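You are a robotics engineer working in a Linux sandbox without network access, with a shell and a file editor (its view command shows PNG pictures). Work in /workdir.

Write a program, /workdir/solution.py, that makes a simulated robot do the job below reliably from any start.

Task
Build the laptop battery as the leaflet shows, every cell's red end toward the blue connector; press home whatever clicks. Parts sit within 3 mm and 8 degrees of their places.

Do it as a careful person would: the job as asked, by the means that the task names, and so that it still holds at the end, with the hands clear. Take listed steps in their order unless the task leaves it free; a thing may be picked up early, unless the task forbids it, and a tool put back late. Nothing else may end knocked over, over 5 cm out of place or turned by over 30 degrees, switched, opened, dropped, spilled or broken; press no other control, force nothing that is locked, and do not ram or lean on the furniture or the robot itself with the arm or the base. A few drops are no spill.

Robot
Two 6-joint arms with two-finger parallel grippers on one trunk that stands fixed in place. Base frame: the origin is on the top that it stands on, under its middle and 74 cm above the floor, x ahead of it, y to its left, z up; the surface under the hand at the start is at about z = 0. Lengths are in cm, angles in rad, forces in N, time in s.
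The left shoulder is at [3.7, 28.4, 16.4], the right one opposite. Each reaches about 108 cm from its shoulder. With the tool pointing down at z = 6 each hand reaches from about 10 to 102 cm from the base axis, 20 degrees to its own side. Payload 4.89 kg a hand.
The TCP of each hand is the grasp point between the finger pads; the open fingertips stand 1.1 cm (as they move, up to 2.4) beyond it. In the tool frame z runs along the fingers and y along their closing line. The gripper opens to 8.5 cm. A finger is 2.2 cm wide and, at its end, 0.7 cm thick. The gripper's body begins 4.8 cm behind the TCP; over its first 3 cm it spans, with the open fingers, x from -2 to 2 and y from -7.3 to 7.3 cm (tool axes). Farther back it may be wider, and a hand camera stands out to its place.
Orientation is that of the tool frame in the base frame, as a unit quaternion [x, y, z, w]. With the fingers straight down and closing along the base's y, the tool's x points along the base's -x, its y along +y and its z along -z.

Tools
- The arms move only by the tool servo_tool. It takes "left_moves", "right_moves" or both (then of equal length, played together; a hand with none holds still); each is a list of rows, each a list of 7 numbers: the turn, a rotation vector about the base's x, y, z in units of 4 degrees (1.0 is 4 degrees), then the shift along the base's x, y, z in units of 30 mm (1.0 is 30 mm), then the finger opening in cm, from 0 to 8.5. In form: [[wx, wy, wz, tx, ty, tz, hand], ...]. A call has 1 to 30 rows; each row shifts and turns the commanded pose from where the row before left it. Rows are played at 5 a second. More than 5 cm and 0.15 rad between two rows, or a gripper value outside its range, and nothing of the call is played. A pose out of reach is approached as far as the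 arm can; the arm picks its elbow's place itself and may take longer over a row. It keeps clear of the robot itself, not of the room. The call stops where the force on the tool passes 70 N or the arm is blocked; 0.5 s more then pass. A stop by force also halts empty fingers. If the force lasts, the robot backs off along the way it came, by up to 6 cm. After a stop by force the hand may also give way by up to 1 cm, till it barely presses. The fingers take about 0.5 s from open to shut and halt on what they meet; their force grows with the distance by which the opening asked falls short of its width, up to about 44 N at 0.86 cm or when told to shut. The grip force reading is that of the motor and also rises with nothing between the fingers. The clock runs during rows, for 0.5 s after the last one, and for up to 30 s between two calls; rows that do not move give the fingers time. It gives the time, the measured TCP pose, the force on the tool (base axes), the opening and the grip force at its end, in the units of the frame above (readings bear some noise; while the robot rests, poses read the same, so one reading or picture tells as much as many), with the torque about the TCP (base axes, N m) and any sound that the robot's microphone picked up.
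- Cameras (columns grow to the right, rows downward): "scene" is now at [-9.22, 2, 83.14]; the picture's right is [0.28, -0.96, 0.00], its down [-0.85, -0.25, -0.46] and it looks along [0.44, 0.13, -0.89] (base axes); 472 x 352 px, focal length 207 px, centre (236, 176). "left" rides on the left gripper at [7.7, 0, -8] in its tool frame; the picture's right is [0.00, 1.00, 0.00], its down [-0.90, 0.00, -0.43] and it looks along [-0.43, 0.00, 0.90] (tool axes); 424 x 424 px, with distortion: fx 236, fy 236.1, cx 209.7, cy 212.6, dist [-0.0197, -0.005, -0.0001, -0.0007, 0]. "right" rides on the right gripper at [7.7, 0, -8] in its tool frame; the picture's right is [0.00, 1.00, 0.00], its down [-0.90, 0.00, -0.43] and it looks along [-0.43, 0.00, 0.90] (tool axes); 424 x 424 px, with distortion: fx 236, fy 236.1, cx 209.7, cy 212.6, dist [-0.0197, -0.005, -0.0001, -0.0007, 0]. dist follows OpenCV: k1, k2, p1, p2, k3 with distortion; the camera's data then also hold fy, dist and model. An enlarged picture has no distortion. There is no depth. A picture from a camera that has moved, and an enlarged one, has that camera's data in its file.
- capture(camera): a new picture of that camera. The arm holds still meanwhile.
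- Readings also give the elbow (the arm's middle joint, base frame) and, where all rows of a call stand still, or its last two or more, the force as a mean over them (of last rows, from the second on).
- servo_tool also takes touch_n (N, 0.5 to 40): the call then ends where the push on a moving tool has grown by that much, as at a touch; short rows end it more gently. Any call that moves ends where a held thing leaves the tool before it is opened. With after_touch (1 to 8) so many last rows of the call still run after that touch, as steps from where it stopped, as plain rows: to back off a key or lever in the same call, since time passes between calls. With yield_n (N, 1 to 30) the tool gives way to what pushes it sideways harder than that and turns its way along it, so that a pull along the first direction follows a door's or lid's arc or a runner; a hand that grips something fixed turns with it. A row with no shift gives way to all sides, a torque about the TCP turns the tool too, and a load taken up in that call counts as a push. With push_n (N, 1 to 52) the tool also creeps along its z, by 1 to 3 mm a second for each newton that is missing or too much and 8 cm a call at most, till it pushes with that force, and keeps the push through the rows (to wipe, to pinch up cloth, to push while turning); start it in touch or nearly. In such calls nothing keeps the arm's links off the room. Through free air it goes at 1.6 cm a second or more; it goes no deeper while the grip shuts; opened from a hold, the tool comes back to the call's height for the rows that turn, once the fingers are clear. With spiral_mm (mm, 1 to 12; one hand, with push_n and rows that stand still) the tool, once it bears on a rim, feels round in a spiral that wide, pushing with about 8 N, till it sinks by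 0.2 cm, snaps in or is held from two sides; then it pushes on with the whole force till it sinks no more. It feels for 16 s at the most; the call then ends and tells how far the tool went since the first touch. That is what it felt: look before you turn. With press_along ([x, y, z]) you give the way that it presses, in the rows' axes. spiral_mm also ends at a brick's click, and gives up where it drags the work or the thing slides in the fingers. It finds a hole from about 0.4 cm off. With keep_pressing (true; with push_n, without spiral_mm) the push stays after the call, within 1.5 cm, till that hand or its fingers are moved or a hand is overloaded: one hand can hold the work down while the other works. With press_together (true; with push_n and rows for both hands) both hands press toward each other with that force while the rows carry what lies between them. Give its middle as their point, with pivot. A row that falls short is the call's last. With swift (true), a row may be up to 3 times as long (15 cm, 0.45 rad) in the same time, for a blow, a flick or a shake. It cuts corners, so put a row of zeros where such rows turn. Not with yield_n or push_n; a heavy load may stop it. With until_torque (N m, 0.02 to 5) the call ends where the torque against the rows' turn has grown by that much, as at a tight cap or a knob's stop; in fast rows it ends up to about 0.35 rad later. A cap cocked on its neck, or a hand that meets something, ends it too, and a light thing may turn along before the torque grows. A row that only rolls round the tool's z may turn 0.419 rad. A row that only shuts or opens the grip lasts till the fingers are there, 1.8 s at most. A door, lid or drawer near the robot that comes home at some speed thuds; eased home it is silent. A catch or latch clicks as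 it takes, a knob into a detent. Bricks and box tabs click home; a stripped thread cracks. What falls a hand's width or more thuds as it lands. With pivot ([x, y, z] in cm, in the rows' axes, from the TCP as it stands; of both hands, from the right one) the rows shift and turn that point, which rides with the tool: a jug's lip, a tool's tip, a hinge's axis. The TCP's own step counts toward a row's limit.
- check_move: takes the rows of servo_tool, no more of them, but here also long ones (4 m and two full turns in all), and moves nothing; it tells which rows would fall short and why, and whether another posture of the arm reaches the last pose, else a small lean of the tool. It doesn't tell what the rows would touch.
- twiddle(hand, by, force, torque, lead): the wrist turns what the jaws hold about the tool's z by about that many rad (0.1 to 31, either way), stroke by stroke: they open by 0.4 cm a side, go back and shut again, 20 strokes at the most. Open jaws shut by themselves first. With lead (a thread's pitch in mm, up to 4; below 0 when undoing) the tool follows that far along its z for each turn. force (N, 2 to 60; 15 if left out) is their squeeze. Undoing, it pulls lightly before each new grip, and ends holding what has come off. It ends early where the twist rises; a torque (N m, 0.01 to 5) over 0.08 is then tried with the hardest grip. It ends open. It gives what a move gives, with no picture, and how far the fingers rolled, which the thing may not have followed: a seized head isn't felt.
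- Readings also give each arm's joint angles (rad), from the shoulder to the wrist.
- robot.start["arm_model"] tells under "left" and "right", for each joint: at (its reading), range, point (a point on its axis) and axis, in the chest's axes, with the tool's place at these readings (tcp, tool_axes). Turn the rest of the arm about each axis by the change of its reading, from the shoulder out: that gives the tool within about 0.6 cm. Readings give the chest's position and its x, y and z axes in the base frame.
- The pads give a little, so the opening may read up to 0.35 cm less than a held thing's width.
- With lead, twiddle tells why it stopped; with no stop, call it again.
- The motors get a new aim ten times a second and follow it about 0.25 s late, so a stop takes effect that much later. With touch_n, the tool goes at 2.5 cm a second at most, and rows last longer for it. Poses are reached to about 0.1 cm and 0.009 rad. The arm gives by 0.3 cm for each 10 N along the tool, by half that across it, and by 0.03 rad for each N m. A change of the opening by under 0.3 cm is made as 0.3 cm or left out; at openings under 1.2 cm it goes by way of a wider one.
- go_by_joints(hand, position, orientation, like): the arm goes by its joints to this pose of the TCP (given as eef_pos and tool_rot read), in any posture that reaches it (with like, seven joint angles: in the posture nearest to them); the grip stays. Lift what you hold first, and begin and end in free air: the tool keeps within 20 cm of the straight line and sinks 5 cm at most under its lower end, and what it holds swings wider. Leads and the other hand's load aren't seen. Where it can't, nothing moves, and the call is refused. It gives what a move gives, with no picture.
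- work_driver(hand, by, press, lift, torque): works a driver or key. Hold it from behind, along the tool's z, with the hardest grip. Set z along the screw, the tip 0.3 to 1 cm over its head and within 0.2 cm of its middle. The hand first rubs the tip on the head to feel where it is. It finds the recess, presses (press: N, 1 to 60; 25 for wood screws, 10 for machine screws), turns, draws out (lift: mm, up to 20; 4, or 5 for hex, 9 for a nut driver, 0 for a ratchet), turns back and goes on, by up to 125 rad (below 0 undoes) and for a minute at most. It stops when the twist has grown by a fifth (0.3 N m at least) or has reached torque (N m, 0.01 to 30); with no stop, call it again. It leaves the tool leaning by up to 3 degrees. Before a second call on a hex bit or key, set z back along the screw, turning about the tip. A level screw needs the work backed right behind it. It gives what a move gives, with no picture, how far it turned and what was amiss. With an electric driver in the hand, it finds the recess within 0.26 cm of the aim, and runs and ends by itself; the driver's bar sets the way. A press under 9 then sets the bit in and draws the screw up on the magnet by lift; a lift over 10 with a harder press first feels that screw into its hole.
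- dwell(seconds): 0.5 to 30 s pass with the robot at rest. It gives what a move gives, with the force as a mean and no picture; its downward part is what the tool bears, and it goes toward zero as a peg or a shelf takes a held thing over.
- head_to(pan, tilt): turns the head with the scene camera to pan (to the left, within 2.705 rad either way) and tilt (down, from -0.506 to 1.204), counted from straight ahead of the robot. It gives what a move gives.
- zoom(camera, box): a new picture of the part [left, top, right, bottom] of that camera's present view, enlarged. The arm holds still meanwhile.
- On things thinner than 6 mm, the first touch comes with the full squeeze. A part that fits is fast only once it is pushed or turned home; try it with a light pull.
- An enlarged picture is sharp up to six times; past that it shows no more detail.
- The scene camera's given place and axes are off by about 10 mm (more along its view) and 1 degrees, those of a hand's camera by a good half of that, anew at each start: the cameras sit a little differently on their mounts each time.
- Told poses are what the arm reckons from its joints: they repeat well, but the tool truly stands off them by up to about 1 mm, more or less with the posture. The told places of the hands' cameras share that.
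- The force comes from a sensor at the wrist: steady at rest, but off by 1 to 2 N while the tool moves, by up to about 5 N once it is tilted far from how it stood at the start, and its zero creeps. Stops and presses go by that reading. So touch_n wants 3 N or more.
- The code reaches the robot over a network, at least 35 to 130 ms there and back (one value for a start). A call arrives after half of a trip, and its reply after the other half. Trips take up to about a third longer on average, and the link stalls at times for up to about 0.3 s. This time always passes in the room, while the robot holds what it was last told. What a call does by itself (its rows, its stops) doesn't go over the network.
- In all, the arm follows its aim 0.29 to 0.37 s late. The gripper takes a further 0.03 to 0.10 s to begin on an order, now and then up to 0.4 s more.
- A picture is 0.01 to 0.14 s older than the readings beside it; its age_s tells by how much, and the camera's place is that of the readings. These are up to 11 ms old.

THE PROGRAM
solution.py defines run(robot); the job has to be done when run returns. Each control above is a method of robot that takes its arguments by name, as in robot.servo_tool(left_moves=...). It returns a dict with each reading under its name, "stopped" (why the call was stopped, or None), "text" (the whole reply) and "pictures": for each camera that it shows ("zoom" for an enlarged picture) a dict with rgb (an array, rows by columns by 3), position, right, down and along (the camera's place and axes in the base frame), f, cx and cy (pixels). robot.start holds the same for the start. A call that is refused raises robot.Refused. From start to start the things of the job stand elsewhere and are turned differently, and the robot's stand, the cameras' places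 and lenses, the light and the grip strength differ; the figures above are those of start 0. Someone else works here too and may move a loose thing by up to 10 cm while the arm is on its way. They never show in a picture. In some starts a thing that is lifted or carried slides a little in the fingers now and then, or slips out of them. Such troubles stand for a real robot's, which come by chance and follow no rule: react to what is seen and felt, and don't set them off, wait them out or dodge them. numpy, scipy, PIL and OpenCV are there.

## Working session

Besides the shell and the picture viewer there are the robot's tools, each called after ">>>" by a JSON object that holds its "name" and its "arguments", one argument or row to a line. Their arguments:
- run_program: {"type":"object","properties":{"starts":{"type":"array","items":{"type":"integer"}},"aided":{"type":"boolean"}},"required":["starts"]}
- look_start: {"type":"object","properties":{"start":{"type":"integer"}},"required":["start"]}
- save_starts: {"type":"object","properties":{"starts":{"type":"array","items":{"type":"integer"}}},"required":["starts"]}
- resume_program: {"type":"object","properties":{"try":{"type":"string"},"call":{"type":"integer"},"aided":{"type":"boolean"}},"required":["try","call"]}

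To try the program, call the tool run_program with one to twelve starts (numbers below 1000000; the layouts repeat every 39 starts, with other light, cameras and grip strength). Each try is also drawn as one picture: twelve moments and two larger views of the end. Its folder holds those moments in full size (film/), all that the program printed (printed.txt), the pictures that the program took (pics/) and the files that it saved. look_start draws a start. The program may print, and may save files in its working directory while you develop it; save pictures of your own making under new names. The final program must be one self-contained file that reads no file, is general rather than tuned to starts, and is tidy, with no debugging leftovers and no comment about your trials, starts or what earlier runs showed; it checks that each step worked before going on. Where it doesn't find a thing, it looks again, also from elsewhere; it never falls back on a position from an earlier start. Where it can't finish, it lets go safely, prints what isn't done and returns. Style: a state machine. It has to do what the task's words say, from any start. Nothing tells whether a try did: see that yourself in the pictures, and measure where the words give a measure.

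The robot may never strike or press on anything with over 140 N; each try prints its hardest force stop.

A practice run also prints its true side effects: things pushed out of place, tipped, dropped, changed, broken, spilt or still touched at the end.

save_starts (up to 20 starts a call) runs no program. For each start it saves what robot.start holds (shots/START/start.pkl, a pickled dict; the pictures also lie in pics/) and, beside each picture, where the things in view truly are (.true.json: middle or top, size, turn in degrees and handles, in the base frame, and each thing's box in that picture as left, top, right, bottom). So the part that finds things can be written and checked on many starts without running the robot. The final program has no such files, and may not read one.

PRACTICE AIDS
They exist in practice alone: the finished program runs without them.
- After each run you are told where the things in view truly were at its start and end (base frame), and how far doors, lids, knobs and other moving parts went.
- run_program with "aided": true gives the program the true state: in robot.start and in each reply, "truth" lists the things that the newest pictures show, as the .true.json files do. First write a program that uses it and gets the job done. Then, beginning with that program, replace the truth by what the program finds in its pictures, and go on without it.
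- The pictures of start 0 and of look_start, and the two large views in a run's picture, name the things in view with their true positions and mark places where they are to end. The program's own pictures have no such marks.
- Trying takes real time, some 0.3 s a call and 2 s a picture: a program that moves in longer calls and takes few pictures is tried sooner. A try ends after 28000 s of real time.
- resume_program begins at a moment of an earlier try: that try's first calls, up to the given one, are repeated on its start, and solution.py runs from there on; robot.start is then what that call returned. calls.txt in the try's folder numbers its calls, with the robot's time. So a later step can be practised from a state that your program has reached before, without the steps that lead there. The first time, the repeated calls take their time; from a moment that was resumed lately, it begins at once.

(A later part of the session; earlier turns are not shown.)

```bash
cd /workdir && cat src/b_arm.py; cat /tmp/x_resume.py; cat /tmp/x_one.py
```

```text
# ---------------------------------------------------------------- the arms

class Trouble(Exception):
    """A step did not work out; the state machine decides what comes next."""


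CAMERA = Pose((7.7, 0, -8), turn(Y, -25.5) @ turn(UP, 90))
OPEN = 8.5
PAD_HALF = 1.1
UPPER_ARM, FOREARM, WRIST_LINK, WRIST_TO_TCP, WRIST_OFFSET = 42.5, 39.2, 10.0, 24.2, 13.35
FOLDED, ROLL_RANGE = 17.5, 169
TRAVEL_HEIGHT = 9.5
PALM = (((-2, 2), (-6.5, 6.5), (-7.8, -5.2)), ((-3.8, 3.8), (-4.3, 4.3), (-14, -7.8)),
        ((4, 9.6), (-2.6, 2.6), (-11.5, -7.3)), ((-5.6, -3.8), (-2.6, 2.6), (-12, -7.4)))
FINGER_BOXES = 8
# The head camera's mast between the arms: its foot, the block on that, and the pole.
MAST = [Solid(Pose((0, 0, 4), turn(Y, 90)), (8, 11.2, 11.2), cylinder=True), Solid(Pose((-1, 0, 9)), (17, 5.6, 3)),
        Solid(Pose((-7.6, 0, 40), turn(Y, 77.5)), (62, 4.8, 4.8), cylinder=True)]


def fingertip(opening):
    """How far the fingertips stand beyond the TCP."""
    return np.sqrt(32.66 - (opening / 2 - 0.53) ** 2) - 3.32


def hand_boxes(opening):
    """The fingers and then the rest of the hand as boxes, each given by its ranges along the tool's axes."""
    tip, face = fingertip(opening), opening / 2
    finger = np.array([((-PAD_HALF, PAD_HALF), (face, face + 0.68), (tip - 3.7, tip)),
                       ((-0.75, 0.75), (face + 0.68, face + 1.35), (tip - 3.2, tip - 0.6)),
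                       ((-1.4, 1.4), (face + 0.3, face + 2.2), (tip - 4.8, tip - 3.2)),
                       ((-1.7, 1.7), (face + 0.3, face + 3.2), (tip - 7, tip - 4.8))])
    return np.vstack([finger, finger * [[1], [-1], [1]], PALM])


def hand_solids(tool, opening):
    return [Solid(tool @ Pose(box.mean(axis=1)), np.ptp(box, axis=1)) for box in hand_boxes(opening)]


@lru_cache(maxsize=None)
def hand_points(opening):
    return np.vstack([skin(box, np.clip(np.ptp(box, axis=1).min() / 2, 0.35, 1.2)) for box in hand_boxes(opening)])


class Arm:
    """One arm with its gripper and its camera."""

    def __init__(self, robot, name):
        self.robot, self.name = robot, name
        self.side = 1 if name == "left" else -1
        self.base = np.add(robot.start["chest position"], robot.start["arm_model"][name]["point"][0])
        self.lens = robot.start["pictures"][name]
        self.mount, self.white, self.calibrated = Pose((0, 0, 0)), None, False
        self.offset = np.zeros(3)   # from this arm's pictures to the frame that both arms share
        self.bias = np.zeros(3)     # from its pose readings to that frame
        self.felt = np.zeros(3)     # the share of that which only a touch has shown
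        self.snaps = 0
        self.station = None         # the name of the place where it waits
        self.grip = None            # how it holds a part
        self.read(robot.start)
        self.aim, self.opening = self.pose, OPEN
        self.align(self.lens)

    @property
    def load(self):
        """Points of the held part, in the tool's frame."""
        return None if self.grip is None else self.grip.held(self.grip.kind.points)

    @property
    def part_pose(self):
        return self.pose @ self.grip.held

    # readings

    def read(self, reply):
        rotation = Rotation.from_quat(reply[self.name + "_tool_rot"]).as_matrix()
        self.pose = Pose(reply[self.name + "_eef_pos"] + self.bias, rotation)
        self.width = reply[self.name + "_gripper_width"]
        self.force = np.array(reply[self.name + "_wrist_force"])
        self.snaps += any("snap" in line or "click" in line for line in reply["text"].splitlines() if line.startswith("heard"))

    def align(self, picture):
        """Brings the pose readings into line with the place that a picture tells for the camera."""
        self.correct(picture["position"] + self.offset + self.felt - self.pose(CAMERA.p))

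    def trim(self, change):
        """Corrects the pose readings for good, by what a touch has shown."""
        self.felt = self.felt + change
        self.correct(change)

    def correct(self, change):
        self.bias, self.pose, self.aim = self.bias + change, self.pose.shifted(change), self.aim.shifted(change)

    # kinematics

    def wrist(self, p, z):
        """The wrist's middle, the way that the arm points, and the way from the forearm's end to the wrist."""
        middle = p - WRIST_TO_TCP * z
        out = (middle - self.base)[:2]
        pan = np.arctan2(out[1], out[0]) + self.side * np.arcsin(min(1, WRIST_OFFSET / np.linalg.norm(out)))
        ahead = vec(np.cos(pan), np.sin(pan), 0)
        return middle, ahead, unit(np.cross(z, np.cross(UP, ahead)))

    def roll(self, pose):
        z, x = pose.R[:, 2], -pose.R[:, 0]
        link = self.wrist(pose.p, z)[2]
        return np.degrees(np.arctan2(np.cross(x, link) @ z, link @ x))

    def posed(self, p, z, roll):
        return Pose(p, axes(-turn(-z, roll) @ self.wrist(p, z)[2], z))

    def forearm_end(self, pose):
        """How far out from the shoulder, and how far up, the forearm ends."""
        middle, ahead, link = self.wrist(pose.p, pose.R[:, 2])
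        joint = middle - WRIST_LINK * link - self.base
        return joint @ ahead, joint[2]

    def elbow_room(self, pose):
        """How much farther the wrist is from the shoulder than where the arm folds onto itself."""
        return np.hypot(*self.forearm_end(pose)) - FOLDED

    def links(self, pose):
        """Middles of balls of 5 cm radius that fill the wrist and the forearm; None if the pose is beyond reach."""
        z = pose.R[:, 2]
        middle, ahead, link = self.wrist(pose.p, z)
        joint, (out, up) = middle - WRIST_LINK * link, self.forearm_end(pose)
        span = np.hypot(out, up)
        if not 10 < span < UPPER_ARM + FOREARM - 0.7 or np.linalg.norm((middle - self.base)[:2]) < 20:
            return None
        lift = np.arctan2(up, out) + np.arccos((span ** 2 + UPPER_ARM ** 2 - FOREARM ** 2) / (2 * span * UPPER_ARM))
        elbow = self.base + UPPER_ARM * (np.cos(lift) * ahead + np.sin(lift) * UP)
        spine = [pose.p - 16 * z, middle, middle - 4 * z, middle + 3 * link, joint - 4 * link, joint,
                 self.base + out * ahead + up * UP, elbow]
        return np.vstack([np.linspace(a, b, 4) for a, b in zip(spine, spine[1:])])

    def clearance(self, pose, opening, solids, load=None):
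        """The least distance from the hand, its load and the arm to the solids; negative if the pose won't do."""
        balls = self.links(pose)
        if balls is None:
            return -9.0
        hand = hand_points(round(opening, 1))
        points = pose(hand if load is None else np.vstack([hand, load]))
        least = min(9.0, self.elbow_room(pose), (ROLL_RANGE - abs(self.roll(pose))) / 2)
        for solid in solids:
            least = min(least, solid.distance(balls).min() - 5)
            if solid.distance(pose.p)[0] < 20:
                least = min(least, solid.distance(points).min())
        return least

    def sweep(self, a, b, step=4.0, swing=7.5):
        """Poses from a to b, with the wrist rolling the way that its range allows."""
        roll_a, roll_b = self.roll(a), self.roll(b)
        count = int(np.ceil(max(a.cm_from(b) / step, a.degrees_from(b) / swing, 1e-6)))
        plain = a.degrees_from(b) < 20 and abs(roll_b - roll_a) < 180
        rotation = rotvec(b.R @ a.R.T)
        while True:
            poses = []
            for t in np.arange(1, count + 1) / count:
                p = a.p + (b.p - a.p) * t
                if plain:
                    poses.append(Pose(p, Rotation.from_rotvec(rotation * t).as_matrix() @ a.R))
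                else:
                    z = unit(a.R[:, 2] * (1 - t) + b.R[:, 2] * t)
                    poses.append(self.posed(p, z, roll_a + (roll_b - roll_a) * t))
            widest = max(p.degrees_from(q) for p, q in zip([a] + poses, poses))
            if widest <= swing + 0.3:
                return poses
            count = int(np.ceil(count * widest / swing))

    def trail(self, start, stops, **pace):
        return [p for a, b in zip([start] + stops, stops) for p in self.sweep(a, b, **pace)]

    def rows(self, poses, opening):
        return [[float(v) for v in (*np.degrees(rotvec(b.R @ a.R.T)) / 4, *(b.p - a.p) / 3, opening)]
                for a, b in zip([self.aim] + poses, poses)]

    # planning

    def reaches(self, stops):
        """Asks the robot whether it can pass through these poses."""
        for step in (2.5, 4, 6, 9, 14, 22, 40):
            poses = self.trail(self.aim, stops, step=step, swing=3 * step)
            if len(poses) <= 30:
                break
        try:
            reply = self.robot.check_move(**{self.name + "_moves": self.rows(poses[:30], self.opening)})
        except self.robot.Refused:
            return False
        return "every row is in reach" in reply["text"]

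    def route(self, goal, solids, opening=OPEN, then=(), ways=()):
        """Stops on a free way to goal, from where the arm can also go on through the poses of then; or None.

        The given ways are tried before the arm's own.
        """
        start, load = self.aim, self.load
        opening = opening if self.grip is None else self.grip.width
        margin = min(1.0, *(self.clearance(end, opening, solids, load) for end in (start, goal))) - 0.05
        if self.links(goal) is None:
            return None
        refusals = 0
        for stops in chain(ways, self.ways(goal, lambda pose: self.clearance(pose, opening, solids, load))):
            stops = [b for a, b in zip([start] + stops, stops) if a.cm_from(b) > 0.01 or a.degrees_from(b) > 0.1] or [goal]
            poses = self.trail(start, stops, step=2.0, swing=10)
            room = (self.clearance(p, opening, solids, load) - self.berth(p, start, goal, margin) for p in poses)
            if all(r >= 0 for r in room):
                if self.reaches(stops + list(then)):
                    return stops
                refusals += 1
                if refusals > 1 + len(ways):
                    break
        return None

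    def ways(self, goal, room):
        """Lists of stops that may lead to goal, the plainest first; room tells how free a pose is."""
        start = self.aim
        height = max(TRAVEL_HEIGHT, min(start.p[2], goal.p[2]))

        def lifted(*poses):
            return [pose.raised(max(0, height - pose.p[2])) for pose in poses]

        def abreast(*poses):
            return [pose.shifted(vec(np.clip(pose.p[0], 30, 36) - pose.p[0], 0, 3)) for pose in poses]

        risen, over = lifted(start, goal)
        middle = self.posed(vec(31, (start.p[1] + goal.p[1]) / 2, max(height, 18)), -UP, (self.roll(start) + self.roll(goal)) / 2)
        yield from ([goal], [risen, over, goal], [risen, middle, over, goal], [risen, *abreast(risen, over), over, goal],
                    [risen, middle, goal], [middle, goal])
        for wide in (5, 9):
            leave, enter = (max((pose.shifted(vec(0, aside, 1)) for aside in (0, wide, -wide)), key=room) for pose in (start, goal))
            risen, over = lifted(leave, enter)
            yield [leave, risen, *abreast(risen, over), over, enter, goal]

    @staticmethod
    def berth(pose, start, goal, at_ends):
        """The room to leave round the arm: more in mid-way, where it is fast and cuts corners."""
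        away = min(np.linalg.norm((pose.p - end.p)[:2]) for end in (start, goal))
        return min(1.4, at_ends + 0.2 * away)

    # moving

    def play(self, poses, **options):
        """Runs through the poses, one to a row; True if a touch ended it."""
        for first in range(0, len(poses), 30):
            batch = poses[first:first + 30]
            reply = self.robot.servo_tool(**{self.name + "_moves": self.rows(batch, self.opening)}, **options)
            self.read(reply)
            self.station = None
            stopped = reply["stopped"]
            self.aim = self.pose if stopped else batch[-1]
            if not stopped:
                continue
            if "as much as was asked" in stopped:
                return True
            if "left the tool" in stopped:
                raise Trouble("the part slipped out of the fingers")
            raise Trouble("the %s arm was stopped: %s" % (self.name, stopped))
        return False

    def move(self, *stops, opening=None, step=4.0):
        """Goes through free air to the last stop and makes sure that it got there."""
        if opening is not None and self.grip is None:
            self.opening = opening
        goal = stops[-1]
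        self.play(self.trail(self.aim, list(stops), step=step) + [goal])
        for attempt in range(5):
            if self.is_at(goal, 0.14, 0.7) or not self.is_at(goal, 4, 20) or np.linalg.norm(self.force) > 12:
                break
            if attempt % 2:
                self.aim = self.pose
            self.play(self.sweep(self.aim, goal, step=1.0) + [goal])
        if not self.is_at(goal, 0.3, 1.5):
            raise Trouble("the %s arm fell short" % self.name)

    def is_at(self, goal, cm, degrees):
        return self.pose.cm_from(goal) < cm and self.pose.degrees_from(goal) < degrees

    def settle(self):
        """Trims the last of the sideways error off the pose, for a close fit."""
        goal = self.aim
        for _ in range(4):
            error = (goal.p - self.pose.p) * (1, 1, 0)
            if np.linalg.norm(error) < 0.045:
                return
            self.play([goal.shifted(0.7 * error)])
            self.aim = goal

    def feel(self, goal, force=4.0, step=0.12, fast_for=0.0):
        """Creeps straight to goal, the first stretch briskly; True if it met something on the way."""
        way = goal.p - self.aim.p
        fast_for = min(fast_for, np.linalg.norm(way) - 0.05)
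        poses, start = [], self.aim
        if fast_for > 0:
            start = Pose(self.aim.p + unit(way) * fast_for, goal.R)
            poses = self.sweep(self.aim, start, step=0.45)
        return self.play(poses + self.sweep(start, goal, step=step) + [goal], touch_n=force)

    def push(self, most, lowest):
        """Presses straight down, ever harder, till a catch snaps, the force is reached or the TCP is as low as told."""
        snaps = self.snaps
        for _ in range(12):
            if self.snaps > snaps or self.force[2] > most - 2 or self.pose.p[2] < lowest:
                return
            self.play([self.aim.raised(-min(0.25, 0.03 * (most - self.force[2])))])

    def set_fingers(self, opening):
        self.opening = min(OPEN, opening)
        self.play([self.aim] * 2)

    def has(self, grip):
        """Whether the fingers stand as far apart as they should in that grip."""
        return max(0.06, grip.narrowest - 0.38) < self.width < grip.width + 0.35

    def snap(self, target=None, field=None):
        """A picture, enlarged round target so that it spans field cm there."""
        box = [0.0, 0.0, 424.0, 424.0]
        if target is not None:
            x, y, depth = (self.pose @ CAMERA @ self.mount).local(target)
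            f = self.lens["f"]
            half = np.clip(f * field / 2 / depth, 35.5, 211)
            middle = np.clip(vec(self.lens["cx"] + f * x / depth, self.lens["cy"] + f * y / depth), half, 424 - half)
            box = [float(v) for v in (*(middle - half), *(middle + half))]
        picture = self.robot.zoom(camera=self.name, box=box)["pictures"]["zoom"]
        self.align(picture)
        return View(picture, self)

RESUME={64: {'arms': {'left': {'mount': [[0.21536024545852617, 0.4769964111693458, 0.6796713249798235], [[0.9999278979682529, -0.011956468880659682, 0.001114323425707219], [0.01195261497938787, 0.9999227733684488, 0.0034032769949280273], [-0.001154928545744715, -0.0033897125328721037, 0.9999935879739423]]], 'white': [1.0051430463790894, 1.0160586833953857, 0.9787436723709106], 'offset': [0.0, 0.0, 0.0], 'felt': [-0.0, -0.0, -0.02]}, 'right': {'mount': [[-0.17613429954957735, -0.0001449431128226015, -1.3534356374035392], [[0.9999812146677496, -0.001609677108966345, -0.005914325930914166], [0.0015917093548261556, 0.9999941079815877, -0.00304145745300877], [0.005919186848036888, 0.003031986430308262, 0.9999778848981334]]], 'white': [1.0268535614013672, 1.00559663772583, 0.9675504565238953], 'offset': [-0.08922610573460332, 0.02021960322880645, 0.058749501737099585], 'felt': [0.0, 0.0, 0.03]}}, 'filled': 9, 'shell': ([34.77, 10.51, 1.05], -90.02), 'board': ([34.77, 10.54, 1.05], -90.16), 'leaflet': [52.84, 11.18, 0.05], 'parts': [('upper battery shell', [44.5, 10.5, 1.8], -90.0)]}, 63: {'arms': {'left': {'mount': [[-0.2608259270882854, -0.3178493508688649, 0.1897106167469673], [[0.9999629077170633, 0.0066528618097562095, 0.0054701571984916795], [-0.006616586734405778, 0.9999561772420463, -0.006623018606277173], [-0.005513979508667808, 0.00658657917384248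, 0.9999631058217922]]], 'white': [1.030713438987732, 1.0223256349563599, 0.9469757080078125], 'offset': [0.0, 0.0, 0.0], 'felt': [0.0, 0.0, 0.02]}, 'right': {'mount': [[0.7314440447869034, 0.408278712318748, -0.06200004107214386], [[0.9999353363192194, 0.010929538549032327, 0.0031413957526777105], [-0.010896753017249574, 0.9998878791748455, -0.010270825327636015], [-0.003253298918142559, 0.01023593016461931, 0.9999423192263713]]], 'white': [1.045272707939148, 1.017465591430664, 0.9373908042907715], 'offset': [0.04652528011455814, -0.15496062378595088, 0.04543746492572365], 'felt': [-0.0, -0.0, -0.04]}}, 'filled': 16, 'shell': ([34.84, 5.67, 1.03], -89.72), 'board': ([34.77, 5.5, 1.03], -90.03), 'leaflet': [51.46, -2.69, 0.03], 'parts': [('upper battery shell', [44.5, 5.5, 1.8], -90.0)]}}
def resumed(self):
    S=RESUME[START]
    b=self.bench=Bench(flat_pose(*S['board']),self.bases); b.shell=flat_pose(*S['shell'])
    b.leaflet,b.leaflet_width=leaflet_pose(vec(*S['leaflet']),-90),46
    for p in b.places[:S['filled']]: p.filled=True
    for p in b.places[:S['filled']+1]: p.upright=[]
    b.parts=[Part(COVER,flat_pose(c,y)) for n,c,y in S['parts']]
    for arm in self.arms:
        A=S['arms'][arm.name]; arm.mount=Pose(*A['mount']); arm.white=np.array(A['white'],np.float32); arm.offset=np.array(A['offset']); arm.felt=np.array(A['felt']); arm.calibrated=True
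        arm.snap(); arm.opening=min(8.5,arm.width); arm.station='post' if arm.pose.p[2]>40 and arm.pose.p[2]<45 else 'overhead' if arm.pose.p[2]>55 else None
    return 'choose'
Assembly.survey=resumed
_run=run
def run(robot):
    class R:
        def __getattr__(s,k): return getattr(robot,k)
    r=R(); st=dict(robot.dwell(seconds=0.5)); st['arm_model']={n:{'point':[[6.0,42.0*s,0.0]]} for n,s in(('left',1),('right',-1))}
    st['pictures']={n:robot.capture(camera=n)['pictures'][n] for n in('left','right')}; r.start=st
    _run(r)
def after(asm,name,r):
    return 'end' if name=='check' else r
```

```bash
cd /workdir && cat dev/coverstat.py; python3 dev/coverstat.py 24; cat src/e_parts.py | sed -n 1,330p
```

```text
import glob,re,sys
for f in sorted(glob.glob('/workdir/runs/0[23]*/trace.txt')):
    if int(f.split('/')[-2][:3])<int(sys.argv[1]): continue
    L=open(f).read().split('\n')
    i=next((i for i,l in enumerate(L) if l.startswith('[examine]') and 'upper shell' in l),None)
    if i is None: continue
    h=[re.findall(r'in shell \[(.*)\]',l)[0].split() for l in L[i:] if 'in shell' in l]
    fin=[l.split() for l in L if 'FINAL' in l]
    tilts=[x[-1] for x in fin if 'plate' in x or 'board' in x]; yaws=[x[-2] for x in fin if 'clamp' in x]
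    print(f.split('/')[-2],len(h),' '.join(x[2] for x in h[:12]),'| tilts',' '.join(tilts),'| clamp yaw',' '.join(yaws), '| last xy',h[-1][:2] if h else '')
024_start3 2 0.95 0.16 | tilts 0 0 0 0 0 | clamp yaw 0.0 -1.0 0.0 | last xy ['-0.02', '-0.05']
024_start43 1 0.18 | tilts 0 0 0 0 180 | clamp yaw 0.0 0.0 0.0 | last xy ['-0.09', '0.04']
024_start9 1 0.12 | tilts 0 0 3 0 0 | clamp yaw 0.0 0.0 0.0 | last xy ['-0.03', '-0.01']
025_start41 2 0.72 0.17 | tilts 0 0 0 0 | clamp yaw 0.0 0.0 | last xy ['-0.09', '-0.01']
025_start44 4 0.93 0.99 0.99 0.2 | tilts 0 0 0 0 | clamp yaw 0.0 2.0 0.0 | last xy ['-0.05', '0.01']
025_start47 1 0.12 | tilts 0 0 0 0 0 | clamp yaw 0.0 0.0 0.0 | last xy ['-0.04', '0.']
025_start50 4 1.01 1.11 1.05 0.2 | tilts 0 6 0 | clamp yaw 0.0 0.0 0.0 | last xy ['-0.03', '0.02']
027_start40 1 0.1 | tilts 0 0 0 0 138 | clamp yaw 0.0 0.0 0.0 | last xy ['-0.02', '0.02']
027_start45 6 0.94 1.01 0.97 0.97 0.91 0.1 | tilts 0 0 5 0 0 | clamp yaw 0.0 0.0 0.0 | last xy ['-0.06', '-0.03']
027_start49 2 0.96 0.11 | tilts 0 0 0 0 0 | clamp yaw 0.0 0.0 0.0 | last xy ['-0.02', '-0.04']
027_start52 1 0.17 | tilts 0 0 0 0 0 | clamp yaw 0.0 0.0 | last xy ['-0.', '0.01']
027_start53 6 0.91 1. 0.99 0.93 0.92 0.15 | tilts 0 0 0 0 | clamp yaw 0.0 0.0 0.0 | last xy ['-0.12', '-0.05']
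027_start54 5 1.06 1.09 1.02 0.58 0.22 | tilts 0 0 0 0 9 | clamp yaw 0.0 0.0 0.0 | last xy ['-0.13', '0.03']
027_start55 9 0.97 1.04 0.94 0.96 0.53 1.16 0.97 0.86 0.16 | tilts 0 0 0 0 0 | clamp yaw 0.0 0.0 0.0 | last xy ['0.22', '-0.08']
027_start57 8 1.01 1.07 0.99 0.58 0.35 0.22 0.81 0.19 | tilts 0 0 0 0 10 | clamp yaw 0.0 0.0 0.0 | last xy ['-0.1', '-0.12']
027_start58 1 0.15 | tilts 0 0 0 0 0 | clamp yaw 0.0 0.0 | last xy ['-0.09', '-0.01']
027_start80 4 1.06 1.1 1.03 0.16 | tilts 0 0 0 0 0 | clamp yaw 0.0 0.0 | last xy ['-0.1', '-0.']
027_start83 2 0.89 0.08 | tilts 0 0 0 180 | clamp yaw 0.0 0.0 0.0 | last xy ['0.', '-0.04']
027_start89 1 0.14 | tilts 0 0 0 0 | clamp yaw 0.0 0.0 | last xy ['-0.01', '0.']
029_start39 1 0.2 | tilts 0 0 0 0 0 | clamp yaw 0.0 0.0 0.0 | last xy ['-0.05', '0.04']
029_start40 4 0.9 0.97 0.9 0.12 | tilts 0 0 0 0 0 | clamp yaw 0.0 0.0 0.0 | last xy ['-0.07', '-0.']
029_start41 2 0.98 0.12 | tilts 0 0 0 0 0 | clamp yaw 0.0 0.0 0.0 | last xy ['-0.02', '-0.06']
029_start43 1 0.2 | tilts 0 0 0 0 0 | clamp yaw 0.0 -1.0 0.0 | last xy ['-0.04', '0.03']
029_start46 4 1.01 1.1 0.98 0.12 | tilts 0 0 0 0 0 | clamp yaw 0.0 0.0 0.0 | last xy ['-0.11', '-0.']
029_start48 1 0.14 | tilts 0 0 0 0 0 | clamp yaw 0.0 0.0 | last xy ['0.01', '0.01']
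029_start49 1 0.15 | tilts 0 0 0 0 10 | clamp yaw 0.0 0.0 0.0 | last xy ['0.01', '0.06']
029_start51 5 1.02 1.08 1.05 1.01 0.17 | tilts 0 0 0 0 0 | clamp yaw 0.0 0.0 0.0 | last xy ['0.12', '-0.09']
029_start54 1 0.18 | tilts 0 0 0 0 0 | clamp yaw 0.0 0.0 0.0 | last xy ['-0.03', '0.03']
029_start56 1 0.11 | tilts 0 0 0 0 0 | clamp yaw 0.0 0.0 0.0 | last xy ['-0.07', '-0.03']
029_start57 1 0.13 | tilts 2 1 0 0 0 | clamp yaw 0.0 0.0 0.0 | last xy ['-0.07', '0.03']
030_start42 1 0.01 | tilts 0 0 0 0 0 | clamp yaw 0.0 -1.0 | last xy ['-0.1', '0.05']
030_start49 2 0.89 0.13 | tilts 0 0 0 0 0 | clamp yaw 0.0 0.0 0.0 | last xy ['0.', '-0.04']
030_start57 1 0.14 | tilts 0 0 0 0 0 | clamp yaw 0.0 0.0 0.0 | last xy ['-0.08', '0.02']
030_start78 1 0.08 | tilts 0 0 0 0 0 | clamp yaw 0.0 1.0 | last xy ['-0.02', '0.']
030_start83 8 0.9 0.94 0.96 0.52 0.48 0.98 0.48 0.29 | tilts 0 0 0 0 0 | clamp yaw 0.0 0.0 0.0 | last xy ['-0.14', '-0.03']
030_start84 5 0.92 1.03 0.98 0.96 0.14 | tilts 0 0 0 0 0 | clamp yaw 0.0 0.0 0.0 | last xy ['0.04', '-0.05']
030_start86 1 0.1 | tilts 0 0 0 0 0 | clamp yaw 0.0 0.0 0.0 | last xy ['-0.05', '0.02']
030_start89 25 1. 1.08 1. 1.02 0.35 1.12 1.01 0.82 0.38 1.02 0.97 0.93 | tilts 0 0 0 0 0 | clamp yaw 0.0 0.0 0.0 | last xy ['-0.04', '0.']
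030_start91 11 1.08 1.09 0.94 0.97 0.69 1.06 1.02 0.75 1.03 0.75 0.15 | tilts 0 0 0 0 0 | clamp yaw 0.0 0.0 0.0 | last xy ['-0.12', '0.05']
030_start92 1 0.12 | tilts  | clamp yaw  | last xy ['-0.06', '0.04']
030_start94 26 1.39 0.56 1.4 1.42 0.52 1.26 1.36 0.59 1.43 1.39 1.34 1.38 | tilts 2 0 0 0 0 | clamp yaw 0.0 0.0 0.0 | last xy ['-0.05', '-0.05']
030_start97 1 0.18 | tilts 0 0 0 0 0 | clamp yaw 0.0 0.0 0.0 | last xy ['-0.05', '0.01']
032_start26 1 0.22 | tilts 0 0 0 0 0 | clamp yaw -2.0 0.0 | last xy ['0.03', '0.04']
035_start22 1 0.17 | tilts  | clamp yaw  | last xy ['-0.01', '0.02']
035_start26 2 0.94 0.19 | tilts  | clamp yaw  | last xy ['0.03', '-0.01']
035_start61 2 0.95 0.18 | tilts  | clamp yaw  | last xy ['0.07', '-0.07']
035_start65 6 1. 1.07 0.98 0.56 1.07 0.23 | tilts  | clamp yaw  | last xy ['-0.17', '0.04']
036_start118 1 0.1 | tilts 0 0 0 0 0 | clamp yaw 0.0 0.0 0.0 | last xy ['-0.', '0.03']
036_start121 11 0.84 1.12 0.64 1.01 1.05 0.93 0.74 0.91 0.63 0.89 0.18 | tilts 0 0 0 0 0 | clamp yaw 0.0 0.0 | last xy ['0.01', '0.1']
036_start123 1 0.15 | tilts 0 0 0 0 0 | clamp yaw 0.0 0.0 0.0 | last xy ['0.', '0.']
036_start126 2 0.71 0.14 | tilts 0 0 0 0 0 | clamp yaw 0.0 0.0 0.0 | last xy ['0.', '-0.02']
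036_start127 1 0.16 | tilts 0 0 0 0 0 | clamp yaw 0.0 0.0 0.0 | last xy ['-0.05', '-0.01']
036_start132 3 1.05 1.08 0.15 | tilts 0 0 0 0 0 | clamp yaw 0.0 0.0 | last xy ['-0.03', '0.06']
036_start59 1 0.15 | tilts 0 0 0 0 0 | clamp yaw 0.0 0.0 | last xy ['-0.09', '-0.01']
036_start60 1 0.12 | tilts 1 0 0 0 0 | clamp yaw 0.0 -1.0 0.0 | last xy ['0.03', '0.03']
036_start62 7 0.95 1.07 0.63 0.98 0.97 0.95 0.14 | tilts 0 0 0 0 0 | clamp yaw 0.0 0.0 | last xy ['-0.05', '0.06']
036_start63 24 0.66 1.07 1.01 0.78 0.56 1.17 0.9 0.71 1.47 0.93 0.5 1.18 | tilts 0 7 0 0 0 | clamp yaw 0.0 6.0 0.0 | last xy ['0.11', '0.02']
036_start66 3 0.93 1.01 0.15 | tilts 0 0 0 0 0 | clamp yaw 0.0 0.0 0.0 | last xy ['0.01', '0.03']
037_start103 1 0.06 | tilts 0 0 0 0 0 | clamp yaw 0.0 0.0 0.0 | last xy ['-0.03', '0.']
037_start64 6 0.96 0.74 0.67 0.55 1.07 0.16 | tilts 0 0 0 0 0 | clamp yaw 0.0 0.0 0.0 | last xy ['-0.11', '-0.03']


# ---------------------------------------------------------------- the parts
# A part's own axes are the shell's axes once it is in its place.

class Grip:
    """A way to hold a part, and what that is for: to "fit" it, to "move", to "roll" it over or to "pass" it on."""

    def __init__(self, kind, part_pose, purpose, cost, pad_end, approach, closing, landing=None):
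        self.kind, self.part_pose, self.purpose, self.cost = kind, part_pose, purpose, cost
        self.width = 2 * kind.extent(closing)
        askew = purpose == "move" and max(abs(closing)) < 0.99
        self.narrowest = min(kind.size) if askew else self.width        # a part that is taken askew may turn square
        hand = Pose(pad_end - fingertip(self.width) * approach, np.column_stack([np.cross(closing, approach), closing, approach]))
        self.held = hand.inverse()                                      # the part's pose in the tool's frame
        self.landing = -part_pose.R[2] if landing is None else landing  # its own way that is down when it is put aside
        self.flush = pad_end @ approach > kind.boundary(approach)       # whether the fingertips reach past its underside
        self.grounded = False                                           # and have to be felt down onto what bears it
        self.sidelong = False                                           # whether the hand comes in from the side
        self.opening = self.stops = None

    def tool_at(self, part_pose):
        return part_pose @ self.held.inverse()

    @property
    def tool(self):
        return self.tool_at(self.part_pose)

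    @property
    def from_above(self):
        return self.tool.R[2, 2] < -0.62

    @property
    def way_out(self):
        """The way that the hand comes and goes, within the plane of the pads."""
        _, closing, approach = self.tool.R.T
        return square_to(-approach * (1, 1, 0.6) if self.sidelong else UP, closing)

    @property
    def bite(self):
        """How much of a pad, in square cm, lies against the part."""
        pad = [(x, 0, fingertip(self.width) - z) for x, z in product(np.arange(-1.05, 1.1, 0.1), np.arange(0.05, 2, 0.1))]
        return 0.01 * np.sum(self.kind.solid(self.held).distance(pad) < 0)

    @property
    def landing_height(self):
        """How high the part's middle is when it, or else the pad, first touches what it is put aside on."""
        pad = hand_solids(self.held.inverse(), self.width)[0]
        return max(self.kind.extent(self.landing), np.max(pad.corners() @ self.landing))


def lowest_axis(pose):
    """The own axis of a pose, with its sign, that points most nearly down."""
    index = np.argmax(np.abs(pose.R[2]))
    return -np.sign(pose.R[2, index]) * np.eye(3)[index]


def laid_flat(pose):
    """The pose turned the least so that one of its own axes points straight down."""
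    down = pose.R @ lowest_axis(pose)
    return pose.turned(turn(np.cross(down, -UP) + 1e-9, angle_between(down, -UP)), pose.p)


def top_up(pose):
    """Of the poses of a part whose top and bottom are alike, the one with its z the higher."""
    return pose if pose.R[2, 2] >= 0 else pose @ spin(X, 180)


def toward_robot(direction):
    return bearing(-direction if direction[0] > 0 else direction)


class Kind:
    """What all parts of one kind have in common."""

    name, size, tint = "", None, ""
    closing = Y                 # the own axis along which the fingers close to put it in
    depth = 0.6                 # how far the fingertips then reach below its top
    leans, shifts = (0,), (0,)  # how the hand may lean about the closing line for that, and stand off its middle
    skews = (0,)                # how far off square the fingers may close on it, only to move it
    slacks = (1.1, 0.6)         # how much wider than the part the fingers open to reach for it
    release = 0.5               # and to let go of it in the shell
    twins = (0, 180)            # turns about its z after which it looks the same
    entry = 1.3                 # height over its seat at which it can first meet something
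    caught = 0.28               # if it stops higher than this over its seat, it has missed its place
    gentle = 4                  # the force with which it is felt in
    steps = vec(0.09, 0.09, 2)  # the steps along, across and round in which its place is felt for
    snaps = False               # whether it has to be pressed home
    play = None                 # how far along and across it may be seen off its seat, if that has to be looked at
    press_points = (0,)         # where along its x the fingertips press or feel its top
    field, leeway = 8.0, 180    # the span of a close picture, and how far a side view may swing
    free = vec(0.6, 0.6, 0.5, 6, 6, 10)

    def __init__(self):
        self.points = skin(np.outer(self.size, (-0.5, 0.5)), 0.8)

    # shape

    def solid(self, pose):
        return Solid(pose, self.size)

    def extent(self, direction):
        """How far the part reaches from its middle in one of its own directions."""
        return np.abs(direction) @ self.size / 2

    def boundary(self, direction):
        """How far it is from its middle to its surface in one of its own directions."""
        return np.min(self.size / 2 / np.maximum(np.abs(direction), 1e-6))

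    def turned_by(self, pose, seat):
        return pose.degrees_from(seat)

    # seeing it

    def outlines(self, view, pose):
        """Convex pieces of the model: own points, the tint that sets it off, and whether it has more or less of it."""
        return [(corners(self.size), self.tint, 1)]

    def spot(self, view, bench):
        """Rough poses of the parts of this kind that a picture shows."""
        return []

    def measure(self, pose, views, reach=0.6):
        return fit(self, pose, views, self.free, reach=reach)

    def sides(self, pose):
        """The ways, as azimuths, from which it is looked at besides from above."""
        return (180,)

    def candidates(self, pose, views, bench):
        """Poses near the given one that may be the part's, each with how well the views bear it out."""
        starts = [pose] + [spotted for spotted in self.spot(views[0], bench) if 0.3 < spotted.cm_from(pose) < 5]
        return [self.measure(start.raised(rise), views, 0.9) for start in starts
                for rise in ((0, 1, -1) if bench.over_shell(start.p, 2) else (0,))]

    def named(self, pose, views):
        """Of the poses that have the same outline, the one that the part is to be known by."""
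        return pose

    def recognise(self, part, views, bench):
        """The part's pose, and how well the views bear that out."""
        fits = [bench.lay(self, views, *result) for result in self.candidates(part.pose, views, bench)]
        fits = [(pose, support * (1 if bench.bears(part, pose) else 0.6)) for pose, support in fits
                if not bench.accounted_for(self, pose, but=part)]
        pose, support = max(fits, key=lambda result: result[1] + 0.1 * (laid_flat(result[0]).degrees_from(result[0]) < 1),
                            default=(part.pose, 0.0))
        return self.named(pose, views), support

    # holding it

    def holds(self, pose, purpose, cost, closing, down, reach, leans=(0,), shifts=(0,)):
        """Grips that close along one own direction and come along another, till the fingertips are reach past the middle."""
        for sign, lean, shift in product((1, -1), leans, shifts):
            pad_end = down * (reach - PAD_HALF * abs(np.sin(np.radians(lean)))) + shift * np.cross(closing, down)
            yield Grip(self, pose, purpose, cost + abs(lean) / 12 + abs(shift), pad_end, turn(closing, lean) @ down, sign * closing)

    def fitting_grips(self, pose, place):
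        reach = (place.depth or self.depth) - self.size[2] / 2
        return self.holds(pose, "fit", 0, self.closing, -UP, reach, self.leans, self.shifts)

    def righting_grips(self, pose):
        """Grips for a part that does not lie as it is to go in."""
        return []

    def moving_grips(self, pose):
        for axis, skew in product(np.eye(3), self.skews):
            if abs(axis @ pose.R[2]) < 0.6 and 2 * self.extent(axis) < 7.5:
                down = square_to(-pose.R[2], axis)
                closing, half, cost = turn(down, skew) @ axis, self.boundary(down), 10 + abs(skew) / 8
                if half < 0.3:
                    yield from self.holds(pose, "move", cost, closing, down, half + 0.1, (0,), (0, 0.6, -0.6, 1.5, -1.5))
                    continue
                for depth, shallow in ((min(1.1, 2 * half - 0.12), 0), (0.5, 2))[:1 + (half > 0.5)]:
                    grips = self.holds(pose, "move", cost + shallow, closing, down, depth - half, (0, 15, -15, 30, -30), (0, 0.6, -0.6))
                    yield from (grip for grip in grips if grip.bite > 0.3)

    def grips(self, pose, place):
        return [*self.fitting_grips(pose, place), *self.righting_grips(pose), *self.moving_grips(pose)]


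class Slab(Kind):
    """A thin part that goes in on edge; its bottom tapers."""

    TAPER = vec(0.11, 0.11, 0.18)
    passing_shifts = (0,)   # where along it one hand may hold it out to the other

    def ends(self, pose):
        """Frames in the middles of both ends of its upper face, with x outward, y toward its top and z out of the face."""
        thin, long = np.eye(3)[np.argsort(self.size)[[0, 2]]]
        face = thin * np.sign(thin @ pose.R[2])
        return [pose @ Pose((end + face) * self.size / 2, np.column_stack([end, UP, face])) for end in (long, -long)]

    def uprightness(self, end, view):
        """How much better one of its ends fits a view as it is than upside down."""
        half, (cut, _, rise) = self.size[2] / 2, self.TAPER
        outline = np.array([(-0.5, half), (0, half), (0, rise - half), (-cut, -half), (-0.5, -half)])
        return outline_merit(view, end, outline) - outline_merit(view, end, outline * (1, -1))

    def righting_grips(self, pose):
        """If it lies flat: grips across its top and bottom edges, from which the other hand can take it."""
        down = -pose.R[2]
        if max(abs(down[2]), abs(down[np.argmax(self.size)])) > 0.35:
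            return []
        return self.holds(pose, "pass", 3, square_to(UP, down), down, self.boundary(down) + 0.1, (0,), self.passing_shifts)


class Plate(Slab):
    name, size, tint = "contact plate", vec(0.12, 4.6, 1.8), "bright"
    leans, slacks, entry, caught, press_points, leeway = (0, 12, -12), (1.0, 0.6), 1.2, 0.55, (), 60
    play, passing_shifts, DOMES = (0.55, 0.3), (0, 0.4, -0.4), 1.1

    def solid(self, pose):
        return Solid(pose, (0.25, 4.6, 1.8))

    def extent(self, direction):
        return max(super().extent(direction), 0.125)

    def domes(self, side):
        return [np.vstack([ring((side * x, y, 0), r, Y, UP, 16) for x, r in ((0.06, 0.44), (0.125, 0.22))])
                for y in (-self.DOMES, self.DOMES)]

    def outlines(self, view, pose):
        facing = unit(pose.local(view.camera.p))
        pieces = []
        if pose.R[2, 2] > 0.7 and facing[2] > 0.3:
            pieces.append((corners(self.size * (1, 1, 0), (0, 0, 0.9)), "bright", 1))
        if abs(facing[0]) > 0.22:
            pieces += [(dome, "gold", 1) for dome in self.domes(np.sign(facing[0]))] + [(corners(self.size), "bright", 0)]
        return pieces

    def dome_pairs(self, view, z, slack):
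        domes = [middle for middle, area, _ in view.blobs(view.tint("gold") > 0.3, z) if 0.05 < area < 1.0]
        return [(a, b) for i, a in enumerate(domes) for b in domes[:i] if abs(np.linalg.norm(a - b) - 2 * self.DOMES) < slack]

    def spot(self, view, bench):
        for a, b in self.dome_pairs(view, bench.top + 0.8, 0.33):
            yield Pose((a + b) / 2, axes(square_to(view.camera.p - a, unit(a - b)), UP))
        for _, _, outline in view.blobs(view.tint("pale") > 1.8, bench.top + 1.8):
            middle, length, width, heading = rectangle(outline)
            if abs(length - self.size[1]) < 0.5 and width < 0.45 and bench.over_shell(middle):
                yield flat_pose(middle - 0.9 * UP, heading - 90)

    def sides(self, pose):
        front = bearing(pose.R[:, 0] * np.sign(pose.R[2, 0] + 0.3) + 1e-3 * pose.R[:, 2])
        return front - 35, front + 35

    def candidates(self, pose, views, bench):
        if bench.over_shell(pose.p):
            standing, support = fit(STANDING_PLATE, flat_pose(pose.p, bearing(pose.R[:, 1]) - 90), views, vec(0.6, 0.6, 0.6, 8, 0.1, 10), pose.R)
            yield standing, support - 0.25
        else:
            yield self.measure(pose, views, 0.4)
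        domes = self.locate_domes(pose, views)
        if domes is None:
            return
        along = unit(domes[1] - domes[0])
        for tip in range(-75, 91, 15):
            start = Pose(domes.mean(axis=0), axes(np.cross(along, UP), square_to(UP, along)) @ turn(Y, tip))
            start = start.shifted(-0.09 * np.sign(start.local(views[-1].camera.p)[0]) * start.R[:, 0])
            if start.p[2] - self.extent(start.R[2]) > bench.ground(start.p) - 0.35:
                yield fit(self, start, views, vec(0.1, 0.1, 0.1, 2, 8, 2), start.R, 0.2)

    def locate_domes(self, pose, views):
        """Where the pair of domes nearest to pose is, by the views that agree best about it; or None."""
        sightings = [[(view, np.array(pair)) for pair in self.dome_pairs(view, pose.p[2], 0.6)] for view in views]
        found = []
        for these, those in combinations(sightings, 2):
            for (view_a, a), (view_b, b) in product(these, those):
                b = b if (a[1] - a[0]) @ (b[1] - b[0]) > 0 else b[::-1]
                domes, gaps = triangulate(view_a, view_a.project(a), view_b, view_b.project(b))
                off, misfit = np.linalg.norm(domes.mean(axis=0) - pose.p), abs(np.linalg.norm(domes[1] - domes[0]) - 2 * self.DOMES)
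                if gaps.max() < 0.3 and misfit < 0.3 and off < 4:
                    found.append((off + 3 * (gaps.max() + misfit), domes))
        return min(found, key=lambda result: result[0], default=(0, None))[1]

    def named(self, pose, views):
        pose = top_up(pose)
        return pose if pose.local(views[-1].camera.p)[0] > 0 else pose @ spin(UP, 180)


class StandingPlate(Plate):
    """A plate as it shows in the shell, which its faces mirror: its top and, end-on, what of its end is over the rim."""

    def outlines(self, view, pose):
        facing = unit(pose.local(view.camera.p))[1]
        top = corners(self.size * (1, 1, 0), (0, 0, 0.9))
        end = corners((self.size[0], 0, 1.0), (0, np.sign(facing) * self.size[1] / 2, 0.4))
        return [(piece, "bright", 1) for piece in ((top, end) if abs(facing) > 0.55 else (top,))]

    def measure(self, pose, views, reach=0.2):
        starts = [pose @ Pose((shift, 0, 0), turn(Y, lean)) for shift in (0, 0.18, -0.18) for lean in (0, 9, -9)]
        return max((fit(self, start, views, vec(0.2, 0.05, 0.05, 0.5, 10, 3), pose.R, reach) for start in starts),
                   key=lambda result: result[1])


class Cell(Kind):
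    name, size, tint = "cell", vec(6.5, 1.8, 1.8), "cell"
    depth, leans, shifts, twins, entry, caught, field = 1.2, (0, 10, -10), (0, 0.4, -0.4), (0,), 2.1, 1.3, 10.0
    free = vec(0.8, 0.8, 0.6, 8, 8, 12)
    ROLLS = (0, 15, -15, 28, -28)

    def solid(self, pose):
        return Solid(pose, self.size, cylinder=True)

    def extent(self, direction):
        return 3.25 * abs(direction[0]) + 0.9 * np.hypot(*direction[1:])

    def turned_by(self, pose, seat):
        return angle_between(pose.R[:, 0], seat.R[:, 0])

    def outlines(self, view, pose):
        def tube(*xs):
            return np.vstack([ring((x, 0, 0), 0.89, Y, UP) for x in xs])
        return [(tube(-3.25, 3.16), "cell", 1), (tube(2.2, 3.16), "red", 1)]

    def measure(self, pose, views, reach=0.6):
        pose, support = super().measure(pose, views, reach)
        return Pose(pose.p, axes(pose.R[:, 0], square_to(UP, pose.R[:, 0]))), support

    def spot(self, view, bench):
        body = np.array([(-x, y, 0) for x in np.linspace(1, 5.6, 10) for y in (-0.6, 0, 0.6)])
        fitted = [Solid(cell.pose @ Pose((2.7, 0, 0)), (1.1, 1.5, 1.5)) for cell in bench.fitted((self,))]
        for band, area, _ in view.blobs((view.tint("red") > 0.5) & ~view.covered(fitted, 0.3), bench.top + 0.9):
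            if 0.7 < area < 7:
                band = bench.settle(view, band, 0.9)
                green = np.array([view.sample(view.tint("green"), view.project(flat_pose(band, yaw)(body))).mean()
                                  for yaw in range(0, 360, 4)])
                peaks = [i for i in np.flatnonzero(green > 0.6) if np.argmax(np.roll(green, 5 - i)[:11]) == 5]
                fits = [self.measure(flat_pose(band, 4 * i) @ Pose((-2.7, 0, 0)), [view], 0.9) for i in peaks]
                pose, support = max(fits, key=lambda result: result[1], default=(None, 0.0))
```

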